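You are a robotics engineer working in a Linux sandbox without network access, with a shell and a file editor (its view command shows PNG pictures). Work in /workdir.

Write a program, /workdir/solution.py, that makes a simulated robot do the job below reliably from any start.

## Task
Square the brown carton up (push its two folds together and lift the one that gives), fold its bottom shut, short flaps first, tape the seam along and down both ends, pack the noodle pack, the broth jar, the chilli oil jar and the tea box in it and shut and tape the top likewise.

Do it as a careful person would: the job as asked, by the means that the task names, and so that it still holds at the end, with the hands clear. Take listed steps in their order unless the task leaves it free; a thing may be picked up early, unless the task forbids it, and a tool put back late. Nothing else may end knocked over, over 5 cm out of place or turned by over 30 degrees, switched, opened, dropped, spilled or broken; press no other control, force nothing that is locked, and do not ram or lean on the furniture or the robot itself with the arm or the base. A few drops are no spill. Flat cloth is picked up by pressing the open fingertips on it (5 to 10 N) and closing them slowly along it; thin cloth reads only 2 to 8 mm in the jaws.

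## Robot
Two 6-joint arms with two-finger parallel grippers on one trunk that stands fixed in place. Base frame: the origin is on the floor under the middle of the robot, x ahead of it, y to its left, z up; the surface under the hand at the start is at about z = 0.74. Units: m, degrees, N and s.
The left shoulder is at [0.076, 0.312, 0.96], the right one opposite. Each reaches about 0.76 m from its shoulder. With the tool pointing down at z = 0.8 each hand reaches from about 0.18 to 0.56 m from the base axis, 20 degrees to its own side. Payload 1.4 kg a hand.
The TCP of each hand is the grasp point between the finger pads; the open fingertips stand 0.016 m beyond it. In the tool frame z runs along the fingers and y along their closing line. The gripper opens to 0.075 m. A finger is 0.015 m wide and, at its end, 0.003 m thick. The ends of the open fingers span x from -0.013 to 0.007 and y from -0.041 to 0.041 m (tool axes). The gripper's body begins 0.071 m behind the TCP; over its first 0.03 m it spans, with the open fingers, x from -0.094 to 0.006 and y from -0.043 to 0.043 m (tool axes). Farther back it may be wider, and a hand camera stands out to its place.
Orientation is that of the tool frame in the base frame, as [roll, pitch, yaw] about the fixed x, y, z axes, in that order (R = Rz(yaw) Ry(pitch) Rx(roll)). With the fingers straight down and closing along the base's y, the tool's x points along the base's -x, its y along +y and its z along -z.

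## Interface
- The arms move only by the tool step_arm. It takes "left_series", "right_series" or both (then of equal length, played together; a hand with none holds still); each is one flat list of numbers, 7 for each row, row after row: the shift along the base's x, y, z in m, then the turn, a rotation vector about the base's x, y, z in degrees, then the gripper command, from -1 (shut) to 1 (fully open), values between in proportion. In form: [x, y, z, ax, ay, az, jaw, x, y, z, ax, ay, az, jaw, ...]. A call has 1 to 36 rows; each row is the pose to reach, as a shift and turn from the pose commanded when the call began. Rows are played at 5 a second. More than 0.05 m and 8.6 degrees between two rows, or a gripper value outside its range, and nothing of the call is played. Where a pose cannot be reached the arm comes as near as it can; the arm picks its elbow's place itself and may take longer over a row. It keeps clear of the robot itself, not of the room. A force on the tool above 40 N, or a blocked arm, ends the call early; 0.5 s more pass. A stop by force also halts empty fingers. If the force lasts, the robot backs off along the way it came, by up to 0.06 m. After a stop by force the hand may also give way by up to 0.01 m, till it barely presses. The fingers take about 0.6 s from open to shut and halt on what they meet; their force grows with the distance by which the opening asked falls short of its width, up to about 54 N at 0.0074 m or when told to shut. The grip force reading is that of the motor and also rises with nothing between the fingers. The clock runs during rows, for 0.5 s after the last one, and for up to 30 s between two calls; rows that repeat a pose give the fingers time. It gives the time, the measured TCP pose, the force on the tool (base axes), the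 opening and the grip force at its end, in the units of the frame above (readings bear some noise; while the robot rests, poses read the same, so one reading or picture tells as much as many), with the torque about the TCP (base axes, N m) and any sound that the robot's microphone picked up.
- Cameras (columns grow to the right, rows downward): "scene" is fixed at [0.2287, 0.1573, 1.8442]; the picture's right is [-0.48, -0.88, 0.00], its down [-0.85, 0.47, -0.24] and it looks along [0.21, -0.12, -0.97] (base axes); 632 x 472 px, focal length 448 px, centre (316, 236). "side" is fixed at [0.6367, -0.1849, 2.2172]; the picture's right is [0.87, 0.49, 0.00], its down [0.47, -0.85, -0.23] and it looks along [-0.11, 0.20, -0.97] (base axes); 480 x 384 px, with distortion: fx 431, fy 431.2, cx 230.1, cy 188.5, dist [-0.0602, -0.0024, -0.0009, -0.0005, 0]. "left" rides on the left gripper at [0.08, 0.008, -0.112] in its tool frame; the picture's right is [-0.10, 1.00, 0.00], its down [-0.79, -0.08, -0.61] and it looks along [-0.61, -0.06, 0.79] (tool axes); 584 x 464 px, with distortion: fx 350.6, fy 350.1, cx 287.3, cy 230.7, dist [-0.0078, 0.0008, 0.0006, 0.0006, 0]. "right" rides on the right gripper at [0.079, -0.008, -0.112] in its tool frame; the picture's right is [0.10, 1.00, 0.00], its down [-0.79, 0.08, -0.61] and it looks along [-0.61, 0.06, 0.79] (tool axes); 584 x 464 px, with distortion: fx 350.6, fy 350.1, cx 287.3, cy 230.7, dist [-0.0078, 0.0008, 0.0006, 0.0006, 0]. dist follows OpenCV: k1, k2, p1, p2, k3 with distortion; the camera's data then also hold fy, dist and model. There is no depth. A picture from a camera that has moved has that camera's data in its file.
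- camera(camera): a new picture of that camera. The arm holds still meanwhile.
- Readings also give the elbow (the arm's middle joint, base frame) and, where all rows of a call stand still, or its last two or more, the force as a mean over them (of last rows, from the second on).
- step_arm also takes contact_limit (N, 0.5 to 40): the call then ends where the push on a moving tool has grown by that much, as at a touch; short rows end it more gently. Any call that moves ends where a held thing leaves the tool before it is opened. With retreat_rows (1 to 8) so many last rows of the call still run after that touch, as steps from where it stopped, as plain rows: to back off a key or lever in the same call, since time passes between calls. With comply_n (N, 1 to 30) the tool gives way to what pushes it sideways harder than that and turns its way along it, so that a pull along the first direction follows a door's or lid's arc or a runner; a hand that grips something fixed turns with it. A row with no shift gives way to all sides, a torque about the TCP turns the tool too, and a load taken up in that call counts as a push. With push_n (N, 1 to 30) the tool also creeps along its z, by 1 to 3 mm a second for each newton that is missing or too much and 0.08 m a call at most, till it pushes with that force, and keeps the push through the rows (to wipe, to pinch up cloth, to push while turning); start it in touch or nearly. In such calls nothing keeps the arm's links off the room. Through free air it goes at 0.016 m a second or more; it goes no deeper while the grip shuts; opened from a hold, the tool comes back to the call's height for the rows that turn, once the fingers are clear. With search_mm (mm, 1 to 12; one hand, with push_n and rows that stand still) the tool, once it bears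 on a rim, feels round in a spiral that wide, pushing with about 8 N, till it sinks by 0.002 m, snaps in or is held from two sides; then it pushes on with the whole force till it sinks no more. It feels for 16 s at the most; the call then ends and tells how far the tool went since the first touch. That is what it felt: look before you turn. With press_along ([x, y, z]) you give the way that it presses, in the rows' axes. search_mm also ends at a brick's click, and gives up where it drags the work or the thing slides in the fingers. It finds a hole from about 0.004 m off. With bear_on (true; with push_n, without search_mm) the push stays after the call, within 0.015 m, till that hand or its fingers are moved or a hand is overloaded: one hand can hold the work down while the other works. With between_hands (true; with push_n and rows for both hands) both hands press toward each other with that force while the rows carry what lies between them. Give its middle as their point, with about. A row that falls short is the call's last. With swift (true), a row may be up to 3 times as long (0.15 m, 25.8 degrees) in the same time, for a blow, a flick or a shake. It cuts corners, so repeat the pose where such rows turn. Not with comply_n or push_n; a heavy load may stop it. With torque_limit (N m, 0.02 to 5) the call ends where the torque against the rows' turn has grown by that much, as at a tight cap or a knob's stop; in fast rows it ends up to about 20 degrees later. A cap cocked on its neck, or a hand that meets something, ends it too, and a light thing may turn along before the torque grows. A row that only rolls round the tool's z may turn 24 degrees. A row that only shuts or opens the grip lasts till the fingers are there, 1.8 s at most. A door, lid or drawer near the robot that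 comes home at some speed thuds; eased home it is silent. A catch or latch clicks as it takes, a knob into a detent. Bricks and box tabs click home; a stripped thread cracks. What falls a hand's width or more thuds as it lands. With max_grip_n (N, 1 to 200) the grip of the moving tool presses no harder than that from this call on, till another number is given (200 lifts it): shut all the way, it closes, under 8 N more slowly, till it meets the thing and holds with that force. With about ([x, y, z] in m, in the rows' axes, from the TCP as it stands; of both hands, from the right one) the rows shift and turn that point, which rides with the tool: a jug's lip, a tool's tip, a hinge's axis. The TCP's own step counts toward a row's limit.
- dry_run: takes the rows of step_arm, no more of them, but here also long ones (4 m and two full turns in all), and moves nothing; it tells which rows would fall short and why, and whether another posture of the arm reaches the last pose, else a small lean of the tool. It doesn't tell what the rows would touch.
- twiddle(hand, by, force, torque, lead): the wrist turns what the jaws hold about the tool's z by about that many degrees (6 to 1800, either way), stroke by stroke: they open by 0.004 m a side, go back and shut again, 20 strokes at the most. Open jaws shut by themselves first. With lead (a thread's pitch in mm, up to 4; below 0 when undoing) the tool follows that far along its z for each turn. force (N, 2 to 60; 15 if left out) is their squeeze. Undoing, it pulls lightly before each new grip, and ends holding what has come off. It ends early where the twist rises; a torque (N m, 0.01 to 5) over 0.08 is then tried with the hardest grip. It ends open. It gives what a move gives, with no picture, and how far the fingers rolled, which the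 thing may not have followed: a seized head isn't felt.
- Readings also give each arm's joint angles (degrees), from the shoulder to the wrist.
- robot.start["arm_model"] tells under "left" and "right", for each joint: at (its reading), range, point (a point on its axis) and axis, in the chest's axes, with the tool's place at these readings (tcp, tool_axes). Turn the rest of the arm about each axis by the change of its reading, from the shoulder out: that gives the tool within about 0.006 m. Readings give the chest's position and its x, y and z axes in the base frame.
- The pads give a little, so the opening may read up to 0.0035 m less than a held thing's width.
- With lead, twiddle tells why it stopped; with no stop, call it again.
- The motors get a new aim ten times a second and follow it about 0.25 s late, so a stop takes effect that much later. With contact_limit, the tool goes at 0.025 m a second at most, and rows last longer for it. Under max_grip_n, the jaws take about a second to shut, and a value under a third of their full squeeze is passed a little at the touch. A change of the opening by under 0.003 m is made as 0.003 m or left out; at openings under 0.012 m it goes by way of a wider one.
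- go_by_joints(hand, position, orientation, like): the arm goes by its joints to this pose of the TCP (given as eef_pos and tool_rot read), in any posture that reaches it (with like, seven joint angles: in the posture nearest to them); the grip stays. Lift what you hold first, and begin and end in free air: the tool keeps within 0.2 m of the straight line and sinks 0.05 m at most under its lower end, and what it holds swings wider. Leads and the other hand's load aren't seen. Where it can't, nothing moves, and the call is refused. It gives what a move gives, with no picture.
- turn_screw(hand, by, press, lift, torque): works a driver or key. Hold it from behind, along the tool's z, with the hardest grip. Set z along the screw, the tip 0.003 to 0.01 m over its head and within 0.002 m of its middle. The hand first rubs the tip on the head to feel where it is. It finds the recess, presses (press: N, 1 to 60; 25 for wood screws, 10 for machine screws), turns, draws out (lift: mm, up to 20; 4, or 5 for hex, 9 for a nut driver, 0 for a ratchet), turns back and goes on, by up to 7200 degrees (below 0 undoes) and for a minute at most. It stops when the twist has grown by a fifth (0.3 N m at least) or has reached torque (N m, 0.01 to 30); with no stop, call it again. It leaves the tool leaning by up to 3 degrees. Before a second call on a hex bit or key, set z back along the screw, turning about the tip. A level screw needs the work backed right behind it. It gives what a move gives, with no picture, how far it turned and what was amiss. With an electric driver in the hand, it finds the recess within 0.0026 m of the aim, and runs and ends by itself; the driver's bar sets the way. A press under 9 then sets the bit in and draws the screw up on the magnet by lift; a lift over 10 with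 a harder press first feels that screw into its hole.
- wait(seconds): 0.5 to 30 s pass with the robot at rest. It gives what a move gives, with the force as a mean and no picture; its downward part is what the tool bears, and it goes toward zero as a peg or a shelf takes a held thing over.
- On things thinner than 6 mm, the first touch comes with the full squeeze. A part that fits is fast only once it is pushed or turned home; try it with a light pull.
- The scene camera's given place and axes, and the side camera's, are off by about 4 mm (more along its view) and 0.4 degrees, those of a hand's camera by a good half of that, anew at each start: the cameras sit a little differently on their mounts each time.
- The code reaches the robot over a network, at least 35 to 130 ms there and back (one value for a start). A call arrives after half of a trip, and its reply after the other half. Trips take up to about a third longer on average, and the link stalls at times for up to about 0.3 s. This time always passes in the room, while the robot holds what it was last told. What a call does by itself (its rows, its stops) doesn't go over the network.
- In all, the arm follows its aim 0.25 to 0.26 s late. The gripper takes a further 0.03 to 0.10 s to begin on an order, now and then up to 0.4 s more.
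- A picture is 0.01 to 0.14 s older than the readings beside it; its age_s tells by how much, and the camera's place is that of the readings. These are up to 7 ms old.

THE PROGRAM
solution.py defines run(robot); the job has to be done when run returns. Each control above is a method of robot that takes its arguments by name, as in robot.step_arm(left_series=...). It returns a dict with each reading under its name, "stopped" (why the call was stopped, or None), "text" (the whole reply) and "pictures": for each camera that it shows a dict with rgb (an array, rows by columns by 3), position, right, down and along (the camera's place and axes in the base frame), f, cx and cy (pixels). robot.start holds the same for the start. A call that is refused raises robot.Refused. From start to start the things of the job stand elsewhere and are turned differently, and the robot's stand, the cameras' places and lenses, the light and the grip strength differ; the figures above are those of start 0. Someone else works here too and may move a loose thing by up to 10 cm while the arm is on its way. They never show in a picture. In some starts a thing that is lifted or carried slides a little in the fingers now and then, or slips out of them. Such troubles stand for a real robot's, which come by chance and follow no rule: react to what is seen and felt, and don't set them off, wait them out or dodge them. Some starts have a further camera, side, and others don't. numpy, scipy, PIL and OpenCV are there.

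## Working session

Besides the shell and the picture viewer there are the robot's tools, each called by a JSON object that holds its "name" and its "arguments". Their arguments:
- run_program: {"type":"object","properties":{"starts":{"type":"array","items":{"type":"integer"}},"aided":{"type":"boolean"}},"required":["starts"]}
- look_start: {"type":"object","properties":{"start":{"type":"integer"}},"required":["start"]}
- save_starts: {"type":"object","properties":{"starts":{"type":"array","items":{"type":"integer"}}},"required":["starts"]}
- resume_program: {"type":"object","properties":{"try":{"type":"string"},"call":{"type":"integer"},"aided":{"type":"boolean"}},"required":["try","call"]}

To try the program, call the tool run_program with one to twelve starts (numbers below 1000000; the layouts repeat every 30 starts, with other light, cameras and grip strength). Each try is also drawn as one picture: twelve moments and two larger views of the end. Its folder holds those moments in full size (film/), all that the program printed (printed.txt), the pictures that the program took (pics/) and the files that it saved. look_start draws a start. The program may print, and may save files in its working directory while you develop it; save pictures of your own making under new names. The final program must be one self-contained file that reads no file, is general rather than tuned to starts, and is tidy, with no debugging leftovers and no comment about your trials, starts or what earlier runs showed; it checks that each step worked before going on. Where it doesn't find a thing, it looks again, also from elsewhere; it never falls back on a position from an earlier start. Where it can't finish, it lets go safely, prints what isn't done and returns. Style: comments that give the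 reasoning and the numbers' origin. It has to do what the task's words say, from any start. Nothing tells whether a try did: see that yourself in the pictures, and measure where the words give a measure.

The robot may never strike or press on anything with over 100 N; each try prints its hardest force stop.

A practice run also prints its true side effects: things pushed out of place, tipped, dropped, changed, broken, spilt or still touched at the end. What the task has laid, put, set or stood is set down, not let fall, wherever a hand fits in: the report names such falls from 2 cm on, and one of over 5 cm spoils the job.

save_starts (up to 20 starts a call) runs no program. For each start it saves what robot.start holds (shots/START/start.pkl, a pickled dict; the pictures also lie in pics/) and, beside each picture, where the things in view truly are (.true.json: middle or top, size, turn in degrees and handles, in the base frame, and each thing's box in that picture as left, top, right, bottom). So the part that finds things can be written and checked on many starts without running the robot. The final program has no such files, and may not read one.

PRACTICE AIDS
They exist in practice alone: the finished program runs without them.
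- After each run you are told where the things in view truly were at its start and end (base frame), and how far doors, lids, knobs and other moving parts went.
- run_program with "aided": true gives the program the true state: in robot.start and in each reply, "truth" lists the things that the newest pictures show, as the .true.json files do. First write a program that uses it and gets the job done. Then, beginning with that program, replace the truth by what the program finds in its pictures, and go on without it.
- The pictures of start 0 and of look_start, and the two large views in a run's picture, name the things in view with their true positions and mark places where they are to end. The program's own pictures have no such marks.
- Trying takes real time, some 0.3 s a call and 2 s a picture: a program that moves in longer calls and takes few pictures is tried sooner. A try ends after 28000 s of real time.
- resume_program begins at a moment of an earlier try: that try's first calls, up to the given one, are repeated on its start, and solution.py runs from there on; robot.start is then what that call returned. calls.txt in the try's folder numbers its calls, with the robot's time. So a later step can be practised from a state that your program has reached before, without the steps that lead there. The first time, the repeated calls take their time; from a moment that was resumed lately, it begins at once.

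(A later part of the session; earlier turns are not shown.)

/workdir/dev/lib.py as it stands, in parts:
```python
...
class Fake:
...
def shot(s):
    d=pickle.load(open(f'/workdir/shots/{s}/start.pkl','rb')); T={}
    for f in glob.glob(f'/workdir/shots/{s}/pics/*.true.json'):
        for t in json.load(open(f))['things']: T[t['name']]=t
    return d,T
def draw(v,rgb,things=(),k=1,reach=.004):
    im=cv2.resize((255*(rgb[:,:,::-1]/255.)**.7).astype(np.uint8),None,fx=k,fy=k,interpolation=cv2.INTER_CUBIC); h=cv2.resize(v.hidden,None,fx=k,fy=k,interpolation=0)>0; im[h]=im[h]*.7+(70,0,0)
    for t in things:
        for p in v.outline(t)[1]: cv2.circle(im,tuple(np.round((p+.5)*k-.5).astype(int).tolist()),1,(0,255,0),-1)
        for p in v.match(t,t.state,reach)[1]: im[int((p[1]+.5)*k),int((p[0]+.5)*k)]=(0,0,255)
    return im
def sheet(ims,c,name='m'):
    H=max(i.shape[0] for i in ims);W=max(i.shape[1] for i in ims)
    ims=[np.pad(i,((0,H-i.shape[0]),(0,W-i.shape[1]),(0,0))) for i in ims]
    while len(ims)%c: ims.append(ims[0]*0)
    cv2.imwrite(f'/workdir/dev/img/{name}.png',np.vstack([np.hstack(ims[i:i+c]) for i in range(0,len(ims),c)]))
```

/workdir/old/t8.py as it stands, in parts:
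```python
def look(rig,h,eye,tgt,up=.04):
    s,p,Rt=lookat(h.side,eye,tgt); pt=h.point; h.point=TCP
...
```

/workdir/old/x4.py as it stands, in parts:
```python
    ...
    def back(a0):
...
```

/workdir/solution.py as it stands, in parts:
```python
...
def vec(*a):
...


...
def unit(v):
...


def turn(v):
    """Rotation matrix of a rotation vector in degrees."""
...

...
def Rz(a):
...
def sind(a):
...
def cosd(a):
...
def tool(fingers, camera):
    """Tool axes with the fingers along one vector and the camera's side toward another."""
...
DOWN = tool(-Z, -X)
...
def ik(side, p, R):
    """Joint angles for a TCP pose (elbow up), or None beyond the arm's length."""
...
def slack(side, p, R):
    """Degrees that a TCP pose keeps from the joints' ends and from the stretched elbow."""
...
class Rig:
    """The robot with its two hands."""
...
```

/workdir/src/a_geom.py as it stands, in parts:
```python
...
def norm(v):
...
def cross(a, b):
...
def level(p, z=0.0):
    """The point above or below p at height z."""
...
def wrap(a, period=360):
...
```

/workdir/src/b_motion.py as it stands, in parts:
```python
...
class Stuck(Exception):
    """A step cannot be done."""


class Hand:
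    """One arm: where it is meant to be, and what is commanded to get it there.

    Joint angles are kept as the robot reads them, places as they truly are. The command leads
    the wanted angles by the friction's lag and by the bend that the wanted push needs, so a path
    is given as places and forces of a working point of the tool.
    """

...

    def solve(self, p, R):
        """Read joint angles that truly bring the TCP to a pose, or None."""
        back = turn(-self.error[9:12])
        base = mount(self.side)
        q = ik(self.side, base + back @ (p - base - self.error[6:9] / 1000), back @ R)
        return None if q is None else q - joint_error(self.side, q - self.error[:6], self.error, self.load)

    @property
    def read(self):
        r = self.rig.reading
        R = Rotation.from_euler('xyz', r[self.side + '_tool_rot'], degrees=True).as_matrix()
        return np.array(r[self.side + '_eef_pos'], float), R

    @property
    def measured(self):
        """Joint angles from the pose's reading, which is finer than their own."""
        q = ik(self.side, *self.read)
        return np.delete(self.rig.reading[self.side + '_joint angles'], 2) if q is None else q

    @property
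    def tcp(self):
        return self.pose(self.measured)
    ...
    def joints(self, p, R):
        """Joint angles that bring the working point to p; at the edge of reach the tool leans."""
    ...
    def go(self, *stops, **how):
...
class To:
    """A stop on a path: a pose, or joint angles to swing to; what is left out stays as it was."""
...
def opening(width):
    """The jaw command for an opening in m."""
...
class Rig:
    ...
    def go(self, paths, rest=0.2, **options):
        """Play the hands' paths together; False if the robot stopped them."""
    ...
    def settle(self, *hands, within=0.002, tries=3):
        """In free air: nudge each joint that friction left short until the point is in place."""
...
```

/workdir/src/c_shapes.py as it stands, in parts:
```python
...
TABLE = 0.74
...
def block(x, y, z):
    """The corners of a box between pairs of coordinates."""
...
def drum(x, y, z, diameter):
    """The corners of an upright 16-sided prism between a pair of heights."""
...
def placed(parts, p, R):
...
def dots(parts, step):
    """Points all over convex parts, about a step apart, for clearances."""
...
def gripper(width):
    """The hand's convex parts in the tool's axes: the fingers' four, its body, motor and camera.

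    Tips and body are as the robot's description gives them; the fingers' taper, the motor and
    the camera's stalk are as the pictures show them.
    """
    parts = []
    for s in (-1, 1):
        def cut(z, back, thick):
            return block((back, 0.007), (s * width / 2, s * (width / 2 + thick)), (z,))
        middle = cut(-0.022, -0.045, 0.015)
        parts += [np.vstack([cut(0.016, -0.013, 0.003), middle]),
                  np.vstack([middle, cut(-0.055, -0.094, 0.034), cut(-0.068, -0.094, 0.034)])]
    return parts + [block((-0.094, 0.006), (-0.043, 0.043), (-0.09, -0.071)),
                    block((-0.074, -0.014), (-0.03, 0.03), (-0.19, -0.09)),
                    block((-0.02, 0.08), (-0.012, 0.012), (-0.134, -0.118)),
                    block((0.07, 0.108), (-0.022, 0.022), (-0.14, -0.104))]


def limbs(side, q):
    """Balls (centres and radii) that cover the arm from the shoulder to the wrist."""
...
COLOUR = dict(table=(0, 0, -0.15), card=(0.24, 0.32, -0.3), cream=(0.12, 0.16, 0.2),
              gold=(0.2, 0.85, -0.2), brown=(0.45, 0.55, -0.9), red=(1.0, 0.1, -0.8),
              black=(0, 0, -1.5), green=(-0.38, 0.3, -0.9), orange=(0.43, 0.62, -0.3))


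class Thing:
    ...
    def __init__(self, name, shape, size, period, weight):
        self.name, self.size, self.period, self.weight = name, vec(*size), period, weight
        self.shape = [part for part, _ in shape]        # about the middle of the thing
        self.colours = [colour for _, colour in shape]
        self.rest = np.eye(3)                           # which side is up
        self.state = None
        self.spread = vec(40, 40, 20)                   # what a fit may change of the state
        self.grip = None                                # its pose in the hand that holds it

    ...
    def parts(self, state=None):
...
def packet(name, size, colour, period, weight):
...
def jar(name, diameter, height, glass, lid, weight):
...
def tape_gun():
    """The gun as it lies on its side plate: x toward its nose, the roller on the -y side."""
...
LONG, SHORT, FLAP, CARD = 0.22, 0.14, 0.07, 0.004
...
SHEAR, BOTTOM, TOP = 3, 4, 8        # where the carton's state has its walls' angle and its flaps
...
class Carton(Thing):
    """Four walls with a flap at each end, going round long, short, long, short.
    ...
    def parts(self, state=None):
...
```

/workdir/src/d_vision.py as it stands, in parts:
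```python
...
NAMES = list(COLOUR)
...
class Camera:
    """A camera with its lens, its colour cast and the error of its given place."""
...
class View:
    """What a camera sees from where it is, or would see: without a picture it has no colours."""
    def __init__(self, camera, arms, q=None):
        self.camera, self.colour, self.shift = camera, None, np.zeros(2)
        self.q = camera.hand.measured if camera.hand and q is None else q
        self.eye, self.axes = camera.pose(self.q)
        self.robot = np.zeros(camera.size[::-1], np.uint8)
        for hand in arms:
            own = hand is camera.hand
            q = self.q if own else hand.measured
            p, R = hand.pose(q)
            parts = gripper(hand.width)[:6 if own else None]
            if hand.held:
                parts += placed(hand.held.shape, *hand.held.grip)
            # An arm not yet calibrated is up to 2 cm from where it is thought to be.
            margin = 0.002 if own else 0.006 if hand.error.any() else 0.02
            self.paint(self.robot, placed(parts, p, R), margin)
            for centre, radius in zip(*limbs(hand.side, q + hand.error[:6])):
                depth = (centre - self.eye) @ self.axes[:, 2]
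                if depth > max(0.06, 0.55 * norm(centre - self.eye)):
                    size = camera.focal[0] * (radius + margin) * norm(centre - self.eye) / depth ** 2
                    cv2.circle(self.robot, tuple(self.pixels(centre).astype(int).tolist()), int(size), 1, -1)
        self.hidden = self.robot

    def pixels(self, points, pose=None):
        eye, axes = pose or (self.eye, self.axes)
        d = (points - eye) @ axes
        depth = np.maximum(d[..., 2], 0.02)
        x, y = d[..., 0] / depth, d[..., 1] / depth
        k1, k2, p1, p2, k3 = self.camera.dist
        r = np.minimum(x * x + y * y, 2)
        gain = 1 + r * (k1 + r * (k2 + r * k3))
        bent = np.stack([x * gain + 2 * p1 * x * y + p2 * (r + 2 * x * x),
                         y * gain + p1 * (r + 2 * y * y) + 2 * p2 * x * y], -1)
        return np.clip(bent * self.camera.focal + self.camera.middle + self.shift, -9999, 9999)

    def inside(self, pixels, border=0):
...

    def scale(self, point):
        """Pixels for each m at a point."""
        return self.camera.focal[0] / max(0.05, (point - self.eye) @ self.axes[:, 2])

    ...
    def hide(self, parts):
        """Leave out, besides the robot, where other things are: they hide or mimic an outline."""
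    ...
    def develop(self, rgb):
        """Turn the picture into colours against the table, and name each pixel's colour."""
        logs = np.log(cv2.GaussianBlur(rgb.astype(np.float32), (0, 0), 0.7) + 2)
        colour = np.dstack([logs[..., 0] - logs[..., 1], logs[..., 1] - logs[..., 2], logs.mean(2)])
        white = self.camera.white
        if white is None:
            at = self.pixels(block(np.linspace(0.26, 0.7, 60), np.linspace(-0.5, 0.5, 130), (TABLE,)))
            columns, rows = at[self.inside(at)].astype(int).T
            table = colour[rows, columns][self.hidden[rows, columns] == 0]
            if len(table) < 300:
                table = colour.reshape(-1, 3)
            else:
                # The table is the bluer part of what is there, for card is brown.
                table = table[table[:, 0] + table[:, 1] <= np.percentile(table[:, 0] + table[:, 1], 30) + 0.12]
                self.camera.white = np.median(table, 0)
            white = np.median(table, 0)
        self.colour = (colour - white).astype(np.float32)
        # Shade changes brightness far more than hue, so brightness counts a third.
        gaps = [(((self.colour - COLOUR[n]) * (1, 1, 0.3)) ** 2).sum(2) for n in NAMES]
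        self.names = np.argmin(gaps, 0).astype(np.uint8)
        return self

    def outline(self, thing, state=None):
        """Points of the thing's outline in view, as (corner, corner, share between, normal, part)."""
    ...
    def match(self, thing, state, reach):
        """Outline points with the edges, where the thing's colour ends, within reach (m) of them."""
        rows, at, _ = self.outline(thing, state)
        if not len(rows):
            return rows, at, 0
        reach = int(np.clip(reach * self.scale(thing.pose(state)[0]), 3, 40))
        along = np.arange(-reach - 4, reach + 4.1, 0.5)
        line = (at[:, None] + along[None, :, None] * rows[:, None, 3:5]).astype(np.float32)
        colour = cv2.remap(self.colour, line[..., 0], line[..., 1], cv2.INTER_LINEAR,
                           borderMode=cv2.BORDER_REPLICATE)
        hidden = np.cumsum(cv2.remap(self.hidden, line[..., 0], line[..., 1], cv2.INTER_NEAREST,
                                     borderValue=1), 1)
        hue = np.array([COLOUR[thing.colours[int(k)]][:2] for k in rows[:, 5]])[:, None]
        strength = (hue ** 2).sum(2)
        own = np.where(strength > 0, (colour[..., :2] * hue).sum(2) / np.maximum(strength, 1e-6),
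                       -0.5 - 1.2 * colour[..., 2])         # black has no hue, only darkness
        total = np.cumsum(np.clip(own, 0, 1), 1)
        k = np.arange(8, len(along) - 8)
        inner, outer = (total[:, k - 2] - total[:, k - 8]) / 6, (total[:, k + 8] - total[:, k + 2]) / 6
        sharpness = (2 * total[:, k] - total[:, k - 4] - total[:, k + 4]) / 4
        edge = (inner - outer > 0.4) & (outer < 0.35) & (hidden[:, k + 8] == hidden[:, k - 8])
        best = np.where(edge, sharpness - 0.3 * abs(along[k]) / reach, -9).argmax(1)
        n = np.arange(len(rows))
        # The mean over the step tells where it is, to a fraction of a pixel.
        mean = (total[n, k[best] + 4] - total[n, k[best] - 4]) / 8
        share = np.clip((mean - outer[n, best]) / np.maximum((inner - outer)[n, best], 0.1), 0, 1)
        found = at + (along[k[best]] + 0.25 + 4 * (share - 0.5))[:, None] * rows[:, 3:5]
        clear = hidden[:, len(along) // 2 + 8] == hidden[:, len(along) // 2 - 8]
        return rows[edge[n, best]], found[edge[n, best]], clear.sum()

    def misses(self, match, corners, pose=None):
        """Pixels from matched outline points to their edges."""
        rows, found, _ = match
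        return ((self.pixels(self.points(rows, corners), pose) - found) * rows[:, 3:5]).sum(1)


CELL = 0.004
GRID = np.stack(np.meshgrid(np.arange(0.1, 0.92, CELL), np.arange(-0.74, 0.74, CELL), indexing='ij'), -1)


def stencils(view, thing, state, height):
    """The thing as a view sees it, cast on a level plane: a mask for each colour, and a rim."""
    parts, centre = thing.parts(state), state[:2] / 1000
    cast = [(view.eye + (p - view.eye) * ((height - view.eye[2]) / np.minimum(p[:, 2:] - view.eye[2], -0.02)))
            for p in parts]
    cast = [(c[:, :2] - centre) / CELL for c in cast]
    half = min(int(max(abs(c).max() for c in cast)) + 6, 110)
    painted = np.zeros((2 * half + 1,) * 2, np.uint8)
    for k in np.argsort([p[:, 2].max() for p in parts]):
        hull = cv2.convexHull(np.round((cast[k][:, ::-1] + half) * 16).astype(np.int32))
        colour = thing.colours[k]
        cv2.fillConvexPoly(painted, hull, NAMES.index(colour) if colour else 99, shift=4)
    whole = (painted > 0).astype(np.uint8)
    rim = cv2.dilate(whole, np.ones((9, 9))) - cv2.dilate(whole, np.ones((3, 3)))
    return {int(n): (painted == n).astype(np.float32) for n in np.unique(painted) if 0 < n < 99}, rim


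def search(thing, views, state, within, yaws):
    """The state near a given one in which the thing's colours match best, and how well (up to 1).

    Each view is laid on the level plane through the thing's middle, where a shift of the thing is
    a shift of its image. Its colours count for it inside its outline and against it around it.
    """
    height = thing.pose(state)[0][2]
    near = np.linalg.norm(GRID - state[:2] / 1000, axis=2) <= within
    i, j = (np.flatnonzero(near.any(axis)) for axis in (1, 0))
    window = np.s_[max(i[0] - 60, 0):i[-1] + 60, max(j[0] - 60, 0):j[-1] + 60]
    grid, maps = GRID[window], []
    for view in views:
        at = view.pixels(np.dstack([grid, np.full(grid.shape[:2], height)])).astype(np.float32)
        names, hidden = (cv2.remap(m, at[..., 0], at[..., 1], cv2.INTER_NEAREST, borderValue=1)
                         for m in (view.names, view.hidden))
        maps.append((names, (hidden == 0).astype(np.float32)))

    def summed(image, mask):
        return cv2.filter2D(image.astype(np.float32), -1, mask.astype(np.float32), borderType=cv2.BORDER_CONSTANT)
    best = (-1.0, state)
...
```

View /workdir/dev/img/m.png

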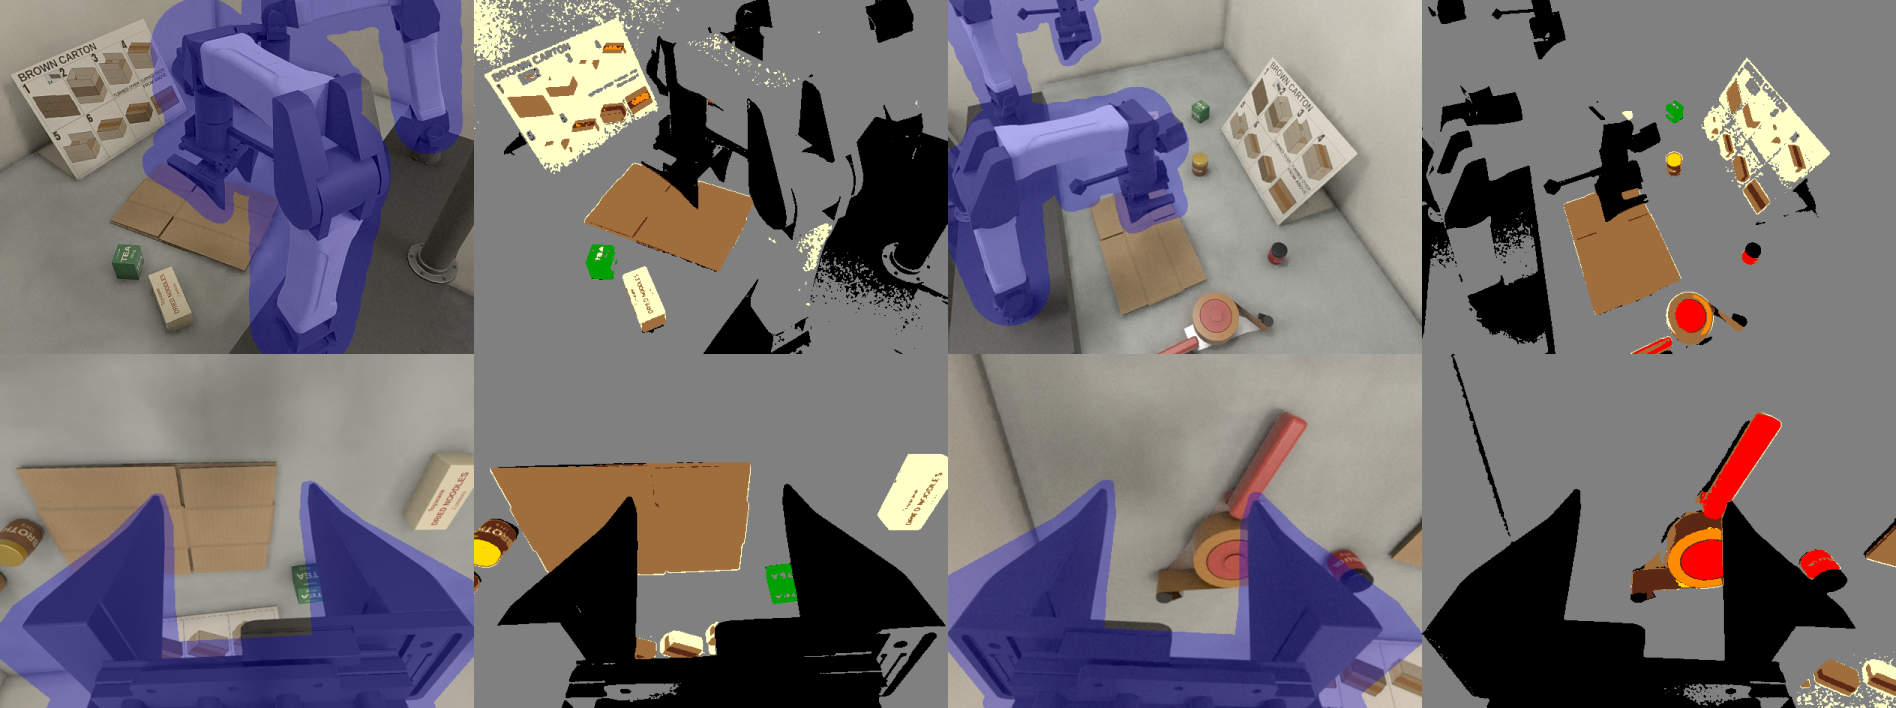

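```bash
cd /workdir && sed -i 's/block((-0.094, 0.006), (-0.043, 0.043), (-0.09, -0.071)),/block((-0.094, 0.006), (-0.043, 0.043), (-0.09, -0.06)),/' src/c_shapes.py && cat > dev/t2.py <<'E'
exec(open('/workdir/dev/lib.py').read())
def things(): return [Carton(),tape_gun(),packet('noodle pack',(.115,.05,.042),'cream',180,1),packet('tea box',(.048,.048,.06),'green',90,1),jar('broth jar',.052,.066,'brown','gold',1),jar('chilli oil jar',.044,.058,'red','black',1)]
TN={'carton':'brown carton','tape gun':'red tape gun'}
ims=[]; t0=time.time()
for s in range(int(sys.argv[1]),int(sys.argv[2])):
    d,T=shot(s); rig=Rig(Fake(d)); V=[View(Camera(n,d['pictures'][n],None),rig.hands).develop(d['pictures'][n]['rgb']) for n in ('scene',)]
    known=[]; o=f'{s:2d}'
    for t in things():
        for v in V: v.hide([p for k in known for p in k.parts()])
        st=np.r_[500,0,0,t.state[3:] if t.state is not None else []]; per=180 if t.name=='carton' else t.period
        sc,st=search(t,V,st,.7,np.arange(0,per or 1,12)); sc,st=search(t,V,st,.04,st[2]+np.arange(-12,13,4)*(per>0))
        f=Fit(t,V,st,t.spread*np.r_[1,1,per>0,np.ones(len(st)-3)]); t.state=f.state
        tr=T.get(TN.get(t.name,t.name)); e='  ?    '
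        if t.name=='carton':
            i=T['brown carton inside']; u=Rz(i['yaw'])@X; tr=dict(centre=np.array(i['top'])+.039*cross(Z,u)+.07*u,yaw=i['yaw'])
        if tr: e=f"{norm(t.state[:2]-1000*np.array(tr['centre'][:2])):3.0f},{wrap(t.yaw-tr['yaw'],per) if per else 0:3.0f}"
        o+=f" |{t.name[:2]} {sc:.2f} {f.support:.2f} d{f.doubt[:2].max():.0f} {e}"
        if sc>.3: known.append(t)
    print(o)
print(time.time()-t0)
E
(python3 dev/t2.py 0 15 > /tmp/a & python3 dev/t2.py 15 30 >/tmp/b; wait; cat /tmp/a /tmp/b)
```

```text
 0 |ca 0.94 0.90 d1   4,  1 |ta 0.58 0.77 d2   5, -1 |no 0.71 1.00 d2   6, -1 |te 0.60 0.97 d2   6, -0 |br 0.54 1.00 d2   7,  0 |ch 0.54 0.81 d2   5,  0
 1 |ca 0.94 0.99 d1   3, -0 |ta 0.53 0.74 d2  13,  1 |no 0.47 0.18 d39 186,-55 |te 0.44 0.95 d1   5, -3 |br 0.47 0.79 d2  13,  0 |ch 0.40 0.57 d2  13,  0
 2 |ca 0.65 0.98 d1   7,  1 |ta 0.01 0.00 d40   ?     |no 0.59 0.25 d3 549, 14 |te 0.50 0.94 d1   3,  2 |br 0.15 0.02 d34 530,  0 |ch 0.38 0.00 d40 499,  0
 3 |ca 0.95 0.90 d1   4,  2 |ta 0.61 0.81 d2   ?     |no 0.76 1.00 d1   5,  0 |te 0.38 0.98 d1   7,  1 |br 0.08 0.06 d4 471,  0 |ch 0.52 0.00 d40 647,  0
 4 |ca 0.95 0.88 d1  13,  2 |ta 0.06 0.45 d13  46,-106 |no 0.45 0.25 d3 475,  0 |te 0.57 0.84 d2   7, -7 |br 0.00 0.24 d2 379,  0 |ch 0.57 0.66 d1   7,  0
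 5 |ca 0.96 0.71 d1   2, -0 |ta 0.61 0.74 d2   ?     |no 0.62 0.23 d4 722, 76 |te 0.00 0.00 d40 421, -2 |br 0.56 0.97 d2   6,  0 |ch 0.52 0.85 d2  11,  0
 6 |ca 0.95 0.71 d1  14, -0 |ta 0.51 0.75 d2  14,  2 |no 0.61 1.00 d1   8,  1 |te 0.00 0.00 d40 481,-30 |br 0.53 0.86 d2  10,  0 |ch 0.55 0.69 d2  13,  0
 7 |ca 0.92 0.74 d1   7,  2 |ta 0.42 0.28 d5   ?     |no 0.45 0.00 d40 463, 11 |te 0.00 0.00 d40 441, 11 |br 0.20 0.38 d2 290,  0 |ch 0.60 0.60 d1   7,  0
 8 |ca 0.88 0.79 d1   8, -2 |ta 0.00 0.00 d40   ?     |no 0.61 1.00 d2  11,  0 |te 0.60 1.00 d2  10, -1 |br 0.48 0.84 d1   4,  0 |ch 0.00 0.18 d2 224,  0
 9 |ca 0.89 0.89 d1   2, -0 |ta 0.71 0.92 d1   ?     |no 0.32 0.47 d3 410,-42 |te 0.61 1.03 d2   6, -1 |br 0.09 0.18 d2 364,  0 |ch 0.58 0.00 d40 535,  0
10 |ca 0.92 1.00 d1  12,  1 |ta 0.05 0.64 d14  71,-78 |no 0.77 1.00 d2  16,  0 |te 0.53 1.00 d2  14,  2 |br 0.49 0.79 d2  15,  0 |ch 0.59 0.78 d2  10,  0
11 |ca 0.94 1.00 d1  10,  1 |ta 0.00 0.00 d40 290, 25 |no 0.62 1.00 d1   8,  0 |te 0.53 0.92 d2   7, -4 |br 0.46 0.98 d1   6,  0 |ch 0.25 0.18 d3 798,  0
12 |ca 0.82 0.88 d1   6,  1 |ta 0.45 0.85 d1   7,  2 |no 0.45 0.42 d3 343, 74 |te 0.51 0.84 d3  10,-13 |br 0.46 0.76 d2  12,  0 |ch 0.52 0.58 d4 1013,  0
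13 |ca 0.67 0.89 d1   9, -3 |ta 0.00 2.00 d23 154,-150 |no 0.71 1.00 d2   7, -0 |te 0.63 0.59 d2  10,-36 |br 0.19 0.28 d3 386,  0 |ch 0.31 0.93 d2  12,  0
14 |ca 0.94 0.99 d1   9,  1 |ta 0.40 1.00 d3   ?     |no 0.66 1.00 d2   7,  0 |te 0.64 0.92 d2   7, -8 |br 0.40 0.83 d1  10,  0 |ch 0.55 0.59 d1  11,  0
15.001761198043823
15 |ca 0.32 0.96 d1  11, -0 |ta 0.00 1.00 d40 413, 86 |no 0.66 0.00 d40 573, 67 |te 0.73 1.00 d1   9, -1 |br 0.12 0.15 d30 156,  0 |ch -0.29 0.09 d7 551,  0
16 |ca 0.97 0.89 d1   7, -1 |ta 0.59 0.77 d2  15, -1 |no 0.58 0.97 d2   8,  0 |te 0.00 0.00 d40 399,  0 |br 0.60 0.97 d2  18,  0 |ch 0.61 0.91 d3  14,  0
17 |ca 0.96 1.00 d1   7, -0 |ta 0.64 0.71 d1   8,  1 |no 0.70 1.00 d1   6,  0 |te 0.63 0.98 d1   7, -0 |br 0.48 1.00 d1   6,  0 |ch 0.40 0.00 d40 730,  0
18 |ca 0.92 0.89 d1   6, -0 |ta 0.48 0.64 d2   ?     |no 0.49 1.01 d1   6,  1 |te 0.00 0.00 d40 272,-27 |br 0.44 0.70 d2   6,  0 |ch 0.45 0.58 d3   5,  0
19 |ca 0.95 1.00 d1   8,  1 |ta 0.59 0.72 d2   ?     |no 0.60 0.28 d3 772, 72 |te 0.54 1.00 d1   7, -0 |br 0.20 0.29 d3 375,  0 |ch 0.51 0.66 d2   5,  0
20 |ca 0.68 0.98 d1   3,  2 |ta 0.48 1.00 d6   ?     |no 0.34 0.09 d5 575,-50 |te 0.45 0.82 d1   3,  3 |br 0.46 0.85 d2  12,  0 |ch 0.47 0.09 d7 573,  0
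21 |ca 0.96 0.83 d1  12,  1 |ta 0.58 0.84 d2   ?     |no 0.63 0.26 d4 556,-84 |te 0.00 0.00 d40 260, 23 |br 0.50 0.83 d2  19,  0 |ch 0.54 0.71 d2  14,  0
22 |ca 0.89 0.70 d1   4,  0 |ta 0.03 0.83 d26  90,-144 |no 0.48 1.03 d2   3, -1 |te 0.58 0.94 d1   4, -0 |br 0.21 1.00 d2   2,  0 |ch 0.48 0.85 d1   3,  0
23 |ca 0.96 0.67 d1   5, -1 |ta 0.56 0.70 d2  11,  1 |no 0.64 1.00 d1   4,  0 |te 0.00 0.00 d40 398,-30 |br 0.55 0.91 d2  12,  0 |ch 0.58 0.94 d2   7,  0
24 |ca 0.93 0.93 d1   8,  1 |ta 0.00 0.00 d40 1119,-22 |no 0.73 1.00 d1   9,  0 |te 0.50 1.00 d1   9, -1 |br 0.17 0.15 d3 431,  0 |ch 0.51 0.14 d4 348,  0
25 |ca 0.93 0.97 d1   3,  1 |ta 0.59 0.75 d3   3, -3 |no 0.66 0.27 d3 318,-27 |te 0.00 0.00 d40 330,  8 |br 0.47 0.79 d3  10,  0 |ch 0.46 0.62 d3   9,  0
26 |ca 0.95 0.77 d1   4, -1 |ta 0.51 0.65 d2   8,  1 |no 0.54 0.49 d5 784,-74 |te 0.60 0.94 d1   4,  2 |br 0.43 0.97 d2  13,  0 |ch 0.51 0.61 d2   9,  0
27 |ca 0.91 0.82 d1   2,  0 |ta 0.03 0.76 d6   ?     |no 0.62 1.00 d2   4,  0 |te 0.52 1.00 d2   6,  0 |br 0.49 0.92 d1   7,  0 |ch -0.02 0.05 d28 894,  0
28 |ca 0.98 0.74 d1   7, -1 |ta 0.65 0.91 d2  24,  0 |no 0.34 0.02 d40 555, 25 |te 0.37 0.81 d1   9,  2 |br 0.55 0.95 d2  24,  0 |ch 0.56 0.88 d2  20,  0
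29 |ca 0.71 0.83 d2   9,  2 |ta 0.31 0.59 d8  11, -2 |no 0.84 1.00 d1  13,  0 |te 0.00 0.00 d40 889, 25 |br 0.33 0.42 d5 316,  0 |ch 0.12 1.80 d9  26,  0
15.284152507781982
```

```bash
cd /workdir && cat > dev/t3.py <<'E'
exec(open('/workdir/dev/t2.py').read().split('ims=[]')[0])
PAL=np.array([(128,128,128),(60,110,160),(200,255,255),(0,220,255),(20,40,90),(0,0,255),(0,0,0),(0,160,0),(0,140,255)],np.uint8)
ims=[];im2=[]
for a in sys.argv[1:]:
    s,k=a.split(':'); d,T=shot(int(s)); rig=Rig(Fake(d)); p=d['pictures']['scene']; v=View(Camera('scene',p,None),rig.hands).develop(p['rgb'])
    t=[t for t in things() if t.name.startswith(k)][0]; tr=T[TN.get(t.name,t.name)]
    if k=='ca': i=T['brown carton inside']; u=Rz(i['yaw'])@X; tr=dict(centre=np.array(i['top'])+.039*cross(Z,u)+.07*u,yaw=i['yaw'])
    t.put(np.array(tr['centre']),tr['yaw']); t.state=Fit(t,[v],t.state,t.spread*.3).state
    r=int(v.scale(t.centre)*{'ca':.22,'ta':.18}.get(k,.075)); c=v.pixels(t.centre).astype(int); K=3
    crop=lambda im:cv2.resize(np.pad(im,((r*K,r*K),(r*K,r*K),(0,0)))[c[1]*K:(c[1]+2*r)*K,c[0]*K:(c[0]+2*r)*K],(230,230))
    ims.append(crop(draw(v,p['rgb'],[t] if k in('ca','ta') else [],K))); im2.append(crop(cv2.resize(PAL[v.names],None,fx=K,fy=K,interpolation=0)))
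n=8; o=[]
for i in range(0,len(ims),n): o+=ims[i:i+n]+im2[i:i+n]
sheet(o,n)
E
python3 dev/t3.py 5:te 6:te 16:te 18:te 21:te 23:te 25:te 13:te 1:no 5:no 19:no 21:no 8:ch 11:ch 17:ch 9:br 5:ca 23:ca 0:ta 26:ta 25:ta 1:ch 14:ch 24:br
```

```text
(no output)
```

View /workdir/dev/img/m.png

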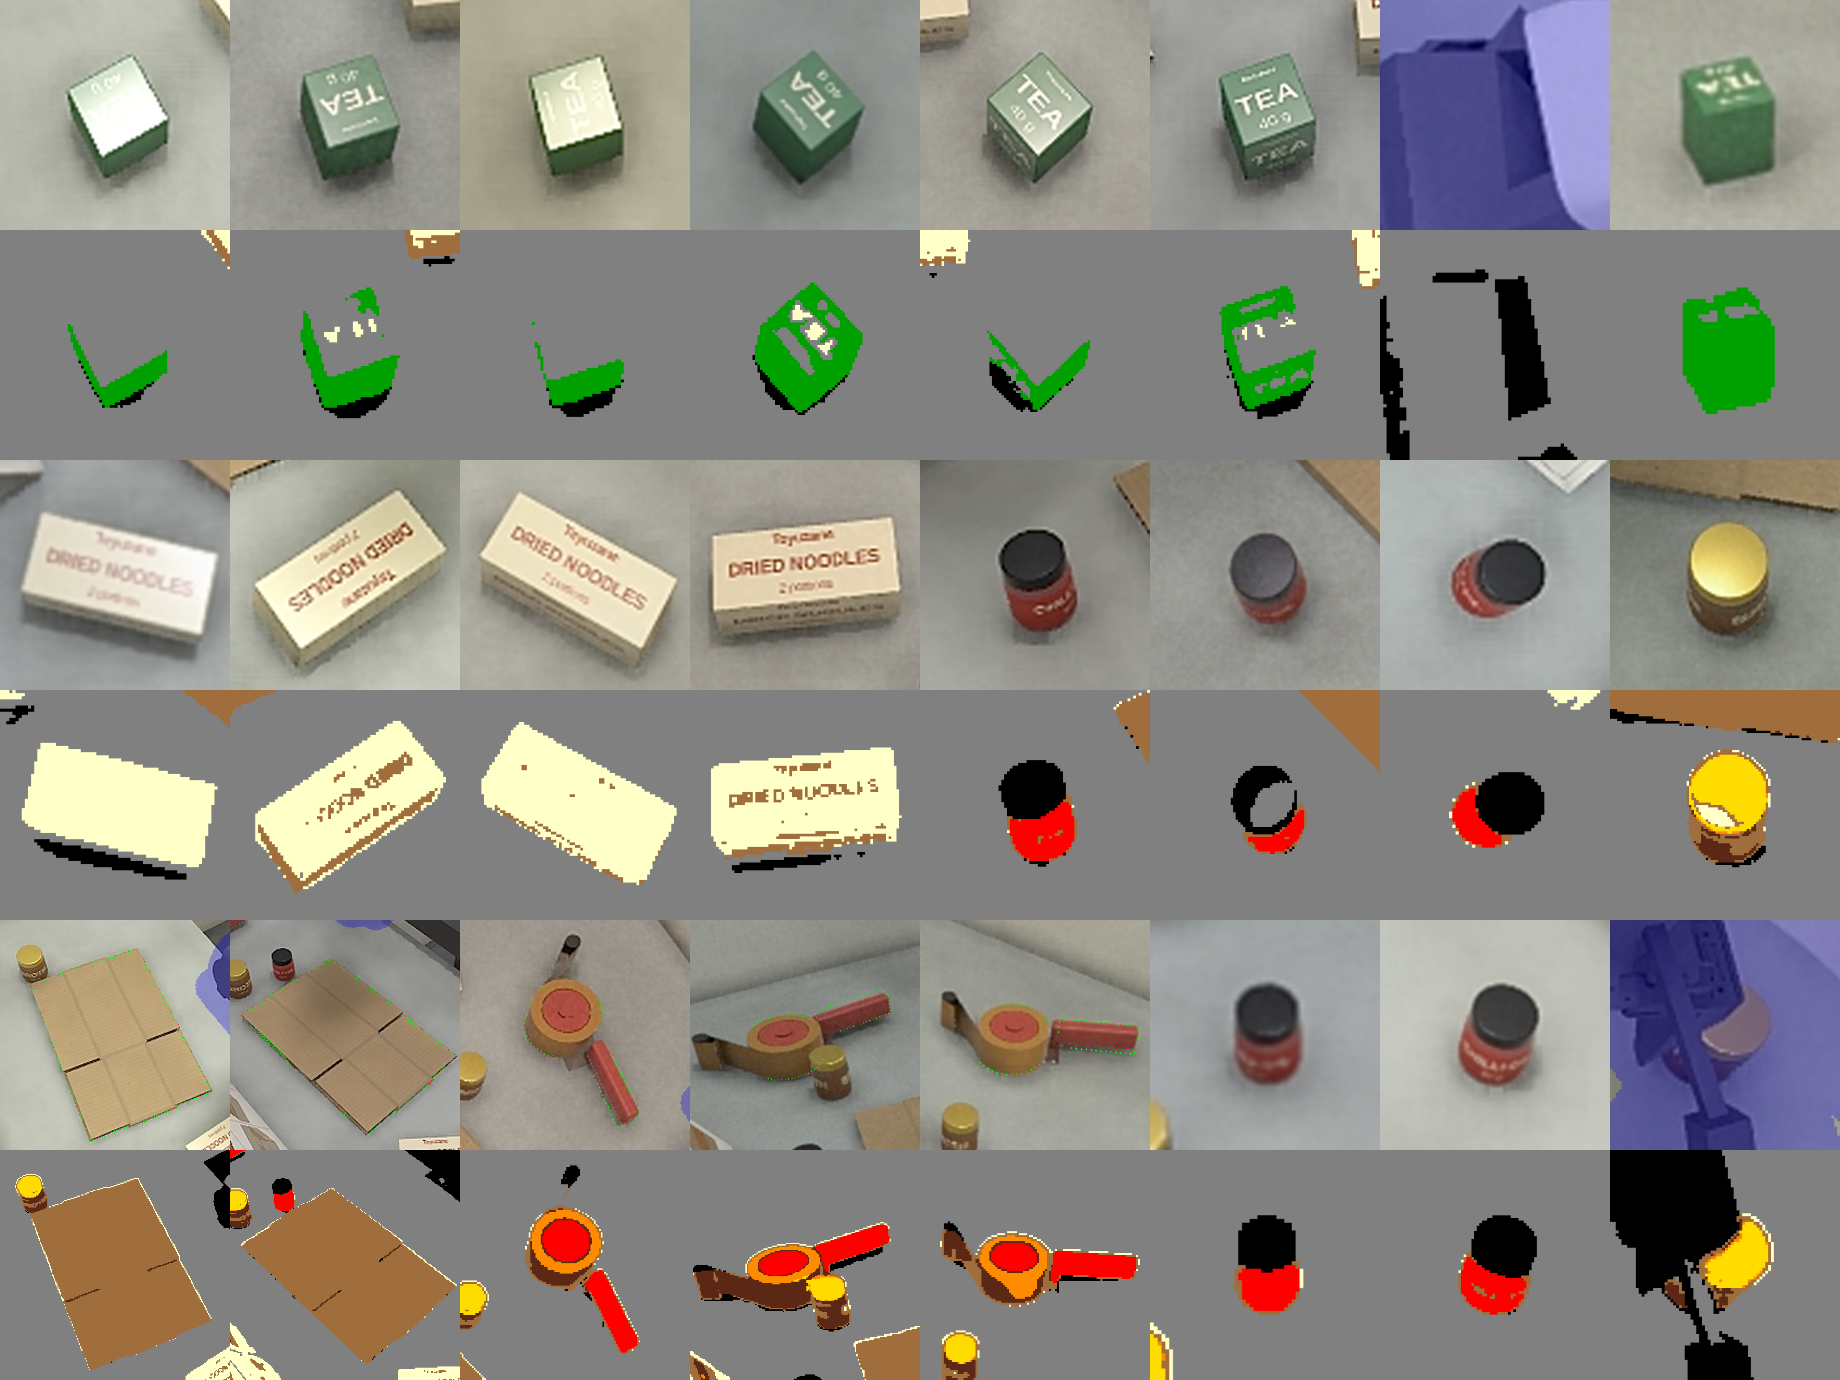

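```bash
cd /workdir && python3 - <<'E'
s=open('src/c_shapes.py').read()
s=s.replace("""              black=(0, 0, -1.5), green=(-0.38, 0.3, -0.9), orange=(0.43, 0.62, -0.3))
""","""              black=(0, 0, -1.5), green=(-0.3, 0.24, -0.7), orange=(0.43, 0.62, -0.3),
              glare=(0, 0, 0.6))
# Gloss pales a colour and shade deepens it; these shades go by the same names.
SHADES = list(COLOUR.items()) + [('green', (-0.12, 0.08, 0.1)), ('orange', (0.35, 0.5, 0)),
                                 ('red', (0.6, 0.05, -0.2))]
""")
open('src/c_shapes.py','w').write(s)
s=open('src/d_vision.py').read()
s=s.replace("""        gaps = [(((self.colour - COLOUR[n]) * (1, 1, 0.3)) ** 2).sum(2) for n in NAMES]
        self.names = np.argmin(gaps, 0).astype(np.uint8)
""","""        shades = np.float32([shade for _, shade in SHADES])
        weighted = shades * np.float32([1, 1, 0.09])
        nearest = (self.colour @ weighted.T - (shades * weighted).sum(1) / 2).argmax(2)
        self.names = np.uint8([NAMES.index(name) for name, _ in SHADES])[nearest]
""")
s=s.replace("edge = (inner - outer > 0.4) & (outer < 0.35) & (hidden[:, k + 8] == hidden[:, k - 8])",
"edge = (inner - outer > 0.25) & (outer < 0.36 * inner) & (hidden[:, k + 8] == hidden[:, k - 8])")
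s=s.replace("""        clear = hidden[:, len(along) // 2 + 8] == hidden[:, len(along) // 2 - 8]
        return rows[edge[n, best]], found[edge[n, best]], clear.sum()""","""        clear = hidden[:, len(along) // 2 + 8] == hidden[:, len(along) // 2 - 8]
        return rows[edge[n, best]], found[edge[n, best]], (clear | edge[n, best]).sum()""")
s=s.replace("""    def misses(self, match""","""    def laid(self, grid, height):
        \"\"\"The pixels' colour names on a level plane, and where that plane can be seen.\"\"\"
        points = np.dstack([grid, np.full(grid.shape[:2], height)])
        at = self.pixels(points).astype(np.float32)
        names, hidden = (cv2.remap(m, at[..., 0], at[..., 1], cv2.INTER_NEAREST, borderValue=1)
                         for m in (self.names, self.hidden))
        return names, np.float32((hidden == 0) & ((points - self.eye) @ self.axes[:, 2] > 0.05))

    def misses(self, match""")
a=s.index("CELL = 0.004")
s=s[:a]+'''CELL = 0.004
WORKSPACE = ((0.2, 0.86), (-0.64, 0.64))        # what the arms can reach of the table
BARE = [NAMES.index('table'), NAMES.index('glare')]


def cells(x, y):
    return np.stack(np.meshgrid(np.arange(*x, CELL), np.arange(*y, CELL), indexing='ij'), -1)


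def blobs(thing, views, count):
    """The places on the table that show a patch of the thing's colours of about its size."""
    grid = cells(*WORKSPACE)
    wanted = [NAMES.index(c) for c in thing.colours if c and c != 'black']
    own, seen = 0, 0
    for view in views:
        names, free = view.laid(grid, TABLE + thing.height / 2)
        own, seen = own + np.isin(names, wanted) * free, seen + free
    share, size = np.float32(own / np.maximum(seen, 1)), thing.size[0] / 4 / CELL
    patch = cv2.GaussianBlur(share, (0, 0), size) - cv2.GaussianBlur(share, (0, 0), 2.5 * size)
    for _ in range(count):
        k = np.unravel_index(patch.argmax(), patch.shape)
        if patch[k] < 0.02:
            return
        yield grid[k]
        patch[np.linalg.norm(grid - grid[k], axis=2) < thing.size[0] / 2 + 0.02] = 0


def stencils(view, thing, state, height):
    """The thing as a view sees it, cast on a level plane: a mask for each colour, and a rim."""
    parts = thing.parts(state)
    cast = [(p - view.eye) * (height - view.eye[2]) / np.minimum(p[:, 2:] - view.eye[2], -0.02) for p in parts]
    cast = [(view.eye[:2] + c[:, :2] - state[:2] / 1000) / CELL for c in cast]
    half = min(int(max(abs(c).max() for c in cast)) + 6, 110)
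    painted = np.zeros((2 * half + 1,) * 2, np.uint8)
    for k in np.argsort([p[:, 2].max() for p in parts]):
        hull = cv2.convexHull(np.round((cast[k][:, ::-1] + half) * 16).astype(np.int32))
        colour = thing.colours[k]
        cv2.fillConvexPoly(painted, hull, NAMES.index(colour) if colour else 99, shift=4)
    whole = np.uint8(painted > 0)
    rim = cv2.dilate(whole, np.ones((11, 11))) - cv2.dilate(whole, np.ones((5, 5)))
    return {int(n): np.float32(painted == n) for n in np.unique(painted) if 0 < n < 99}, np.float32(rim)


def search(thing, views, state, within, yaws):
    """How well (up to 1) the thing's colours match at best near a state, and the state there.

    Each view is laid on the level plane through the thing's middle, where a shift of the thing is
    a shift of its image. Its colours count for it inside its outline, and around it all but the
    bare table counts against it.
    """
    centre, _ = thing.pose(state)
    span = within + thing.size[0] + 0.03
    grid = cells(*[(c - span, c + span) for c in centre[:2]])
    near = np.linalg.norm(grid - centre[:2], axis=2) <= within
    maps = [view.laid(grid, centre[2]) for view in views]

    def summed(image, mask):
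        return cv2.filter2D(np.float32(image), -1, mask, borderType=cv2.BORDER_CONSTANT)
    best = (-1.0, state)
    for yaw in yaws:
        trial = np.r_[state[:2], yaw, state[3:]]
        score, seen = 0, 0
        for view, (names, free) in zip(views, maps):
            masks, rim = stencils(view, thing, trial, centre[2])
            area = sum(m.sum() for m in masks.values()) + 1e-6
            for n, mask in masks.items():
                worth = np.where(names == n, 1, np.where(names == 0, -1, 0.3 * np.isin(names, list(masks))))
                score = score + summed(worth * free, mask) / area
                seen = seen + summed(free, mask) / area
            score = score - summed(~np.isin(names, BARE) * free, rim) / (rim.sum() + 1e-6)
        score = np.where(near, score / np.maximum(seen, 0.7), -1)
        k = np.unravel_index(score.argmax(), score.shape)
        if score[k] > best[0]:
            best = (float(score[k]), np.r_[1000 * grid[k], trial[2:]])
    return best


def robust_fit(blocks, x, rounds=3):
    """Least squares with x held toward 0; all is in units of its spread, and outliers fade out.

    Each block is a function giving misses, with the indices of x that they depend on.
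    """
    for _ in range(rounds):
        information, gradient = np.eye(len(x)), x.copy()
        for misses, used in blocks:
            r = misses(x)
            J = np.column_stack([(misses(x + 1e-3 * step) - r) / 1e-3 for step in np.eye(len(x))[used]])
            # Neighbouring outline points err alike, so four of them count as one.
            weight = 0.25 / (1 + r ** 2)
            information[np.ix_(used, used)] += J.T @ (weight[:, None] * J)
            gradient[used] += J.T @ (weight * r)
        covariance = np.linalg.inv(information)
        x = x - covariance @ gradient
    return x, covariance


class Fit:
    """A thing's state fitted to the edges in some views, and how far to trust it."""

    def __init__(self, thing, views, state, spread, reaches=(0.016, 0.008, 0.004, 0.003)):
        free = np.flatnonzero(spread)
        # What calibration leaves shifts a whole picture: 2 pixels on a hand, half of one if fixed.
        drift = np.repeat([2.0 if v.camera.hand else 0.5 for v in views], 2)
        x = np.zeros(len(free) + len(drift))

        def changed(x):
            new = state.copy()
            new[free] += x[:len(free)] * spread[free]
            return new

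        def misses(x):
            corners = np.vstack(thing.parts(changed(x)))
            shifts = (x[len(free):] * drift).reshape(-1, 2)
            return np.concatenate([v.misses(m, corners) + m[0][:, 3:5] @ s
                                   for v, m, s in zip(views, matches, shifts)]) / noise
        for reach in reaches:
            matches = [v.match(thing, changed(x), reach) for v in views]
            noise = np.concatenate([np.full(len(m[0]), max(0.7, reach * v.scale(thing.pose(state)[0]) / 5))
                                    for v, m in zip(views, matches)])
            x, covariance = robust_fit([(misses, np.arange(len(x)))], x)
        self.state, self.matches = changed(x), matches
        self.doubt = np.zeros(len(state))
        self.doubt[free] = np.sqrt(np.diag(covariance))[:len(free)] * spread[free]
        self.count = int((abs(misses(x)) < 2).sum())
        self.support = self.count / max(1, sum(m[2] for m in matches))

    @property
    def good(self):
        """Half of the outline in view lies on edges, and that fixes the place to a few mm."""
        return self.support > 0.5 and self.count >= 15 and self.doubt[:2].max() < 4 and self.doubt[2] < 6


def calibrate(carton, views):
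    """Fit the arms' and cameras' errors so that all views agree on the flat carton.

    Gives the share of the outline that fits in each view.
    """
    cameras = list({v.camera.name: v.camera for v in views}.values())
    # The unknowns: the carton's pose, the cameras' errors, and for each view the joints' play.
    spreads = [vec(20, 20, 3)] + [c.spread for c in cameras]
    spreads += [vec(1, 1, 1, 0.2, 0.2, 0.2) * (1 if v.camera.hand else 0.01) for v in views]
    slots = np.split(np.arange(sum(map(len, spreads))), np.cumsum([len(s) for s in spreads])[:-1])
    spread, first = np.concatenate(spreads), carton.state.copy()

    def unpack(x, k):
        x, view = x * spread, views[k]
        eye, axes = view.camera.pose(view.q, x[slots[1 + cameras.index(view.camera)]])
        play = x[slots[1 + len(cameras) + k]]
        return np.r_[first[:3] + x[:3], first[3:]], (eye + play[:3] / 1000, turn(play[3:]) @ axes)

    def block_of(k, noise):
        def misses(x):
            state, pose = unpack(x, k)
            corners = placed([shape], level(state / 1000), Rz(state[2]))[0]
            return views[k].misses(matches[k], corners, pose) / noise
        return misses, np.r_[slots[0], slots[1 + cameras.index(views[k].camera)], slots[1 + len(cameras) + k]]
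    shape = np.vstack(carton.parts(np.r_[0, 0, 0, first[3:]]))
    # At first each view has the carton some cm off, so it is matched where that view sees it.
    matches = []
    for view in views:
        _, state = search(carton, [view], first, 0.07, first[2] + np.arange(-8, 9, 4))
        matches.append(Fit(carton, [view], state, np.r_[30, 30, 5, np.zeros(9)], (0.02, 0.012)).matches[0])
    x = np.zeros(len(spread))
    for noise, reach in ((30, 0), (6, 0), (2, 0.008), (1, 0.004), (0.5, 0.003), (0.5, 0.003)):
        x, _ = robust_fit([block_of(k, noise) for k in range(len(views))], x, 2)
        for k, view in enumerate(views):
            carton.state, (view.eye, view.axes) = unpack(x, k)
            if reach:
                matches[k] = view.match(carton, carton.state, reach)
    for camera, slot in zip(cameras, slots[1:]):
        camera.error[:] = (x * spread)[slot]
    return np.array([(abs(block_of(k, 1.5)[0](x)) < 1).sum() / max(1, m[2]) for k, m in enumerate(matches)])


'''
s=s.replace("self.camera, self.colour, self.shift = camera, None, np.zeros(2)","self.camera, self.colour, self.names = camera, None, None").replace(" + self.camera.middle + self.shift,"," + self.camera.middle,")
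open('src/d_vision.py','w').write(s)
E
cat > src/e_plan.py <<'E'
# ---------------------------------------------------------------- keeping clear


class Solid:
    """A convex obstacle."""

    def __init__(self, corners):
        self.planes = np.unique(np.round(ConvexHull(corners).equations, 6), axis=0)
        self.low, self.high = corners.min(0), corners.max(0)

    def gap(self, points, radii):
        return float(((points @ self.planes[:, :3].T + self.planes[:, 3]).max(1) - radii).min())


# The robot's own stand and pole, which it refuses to come near.
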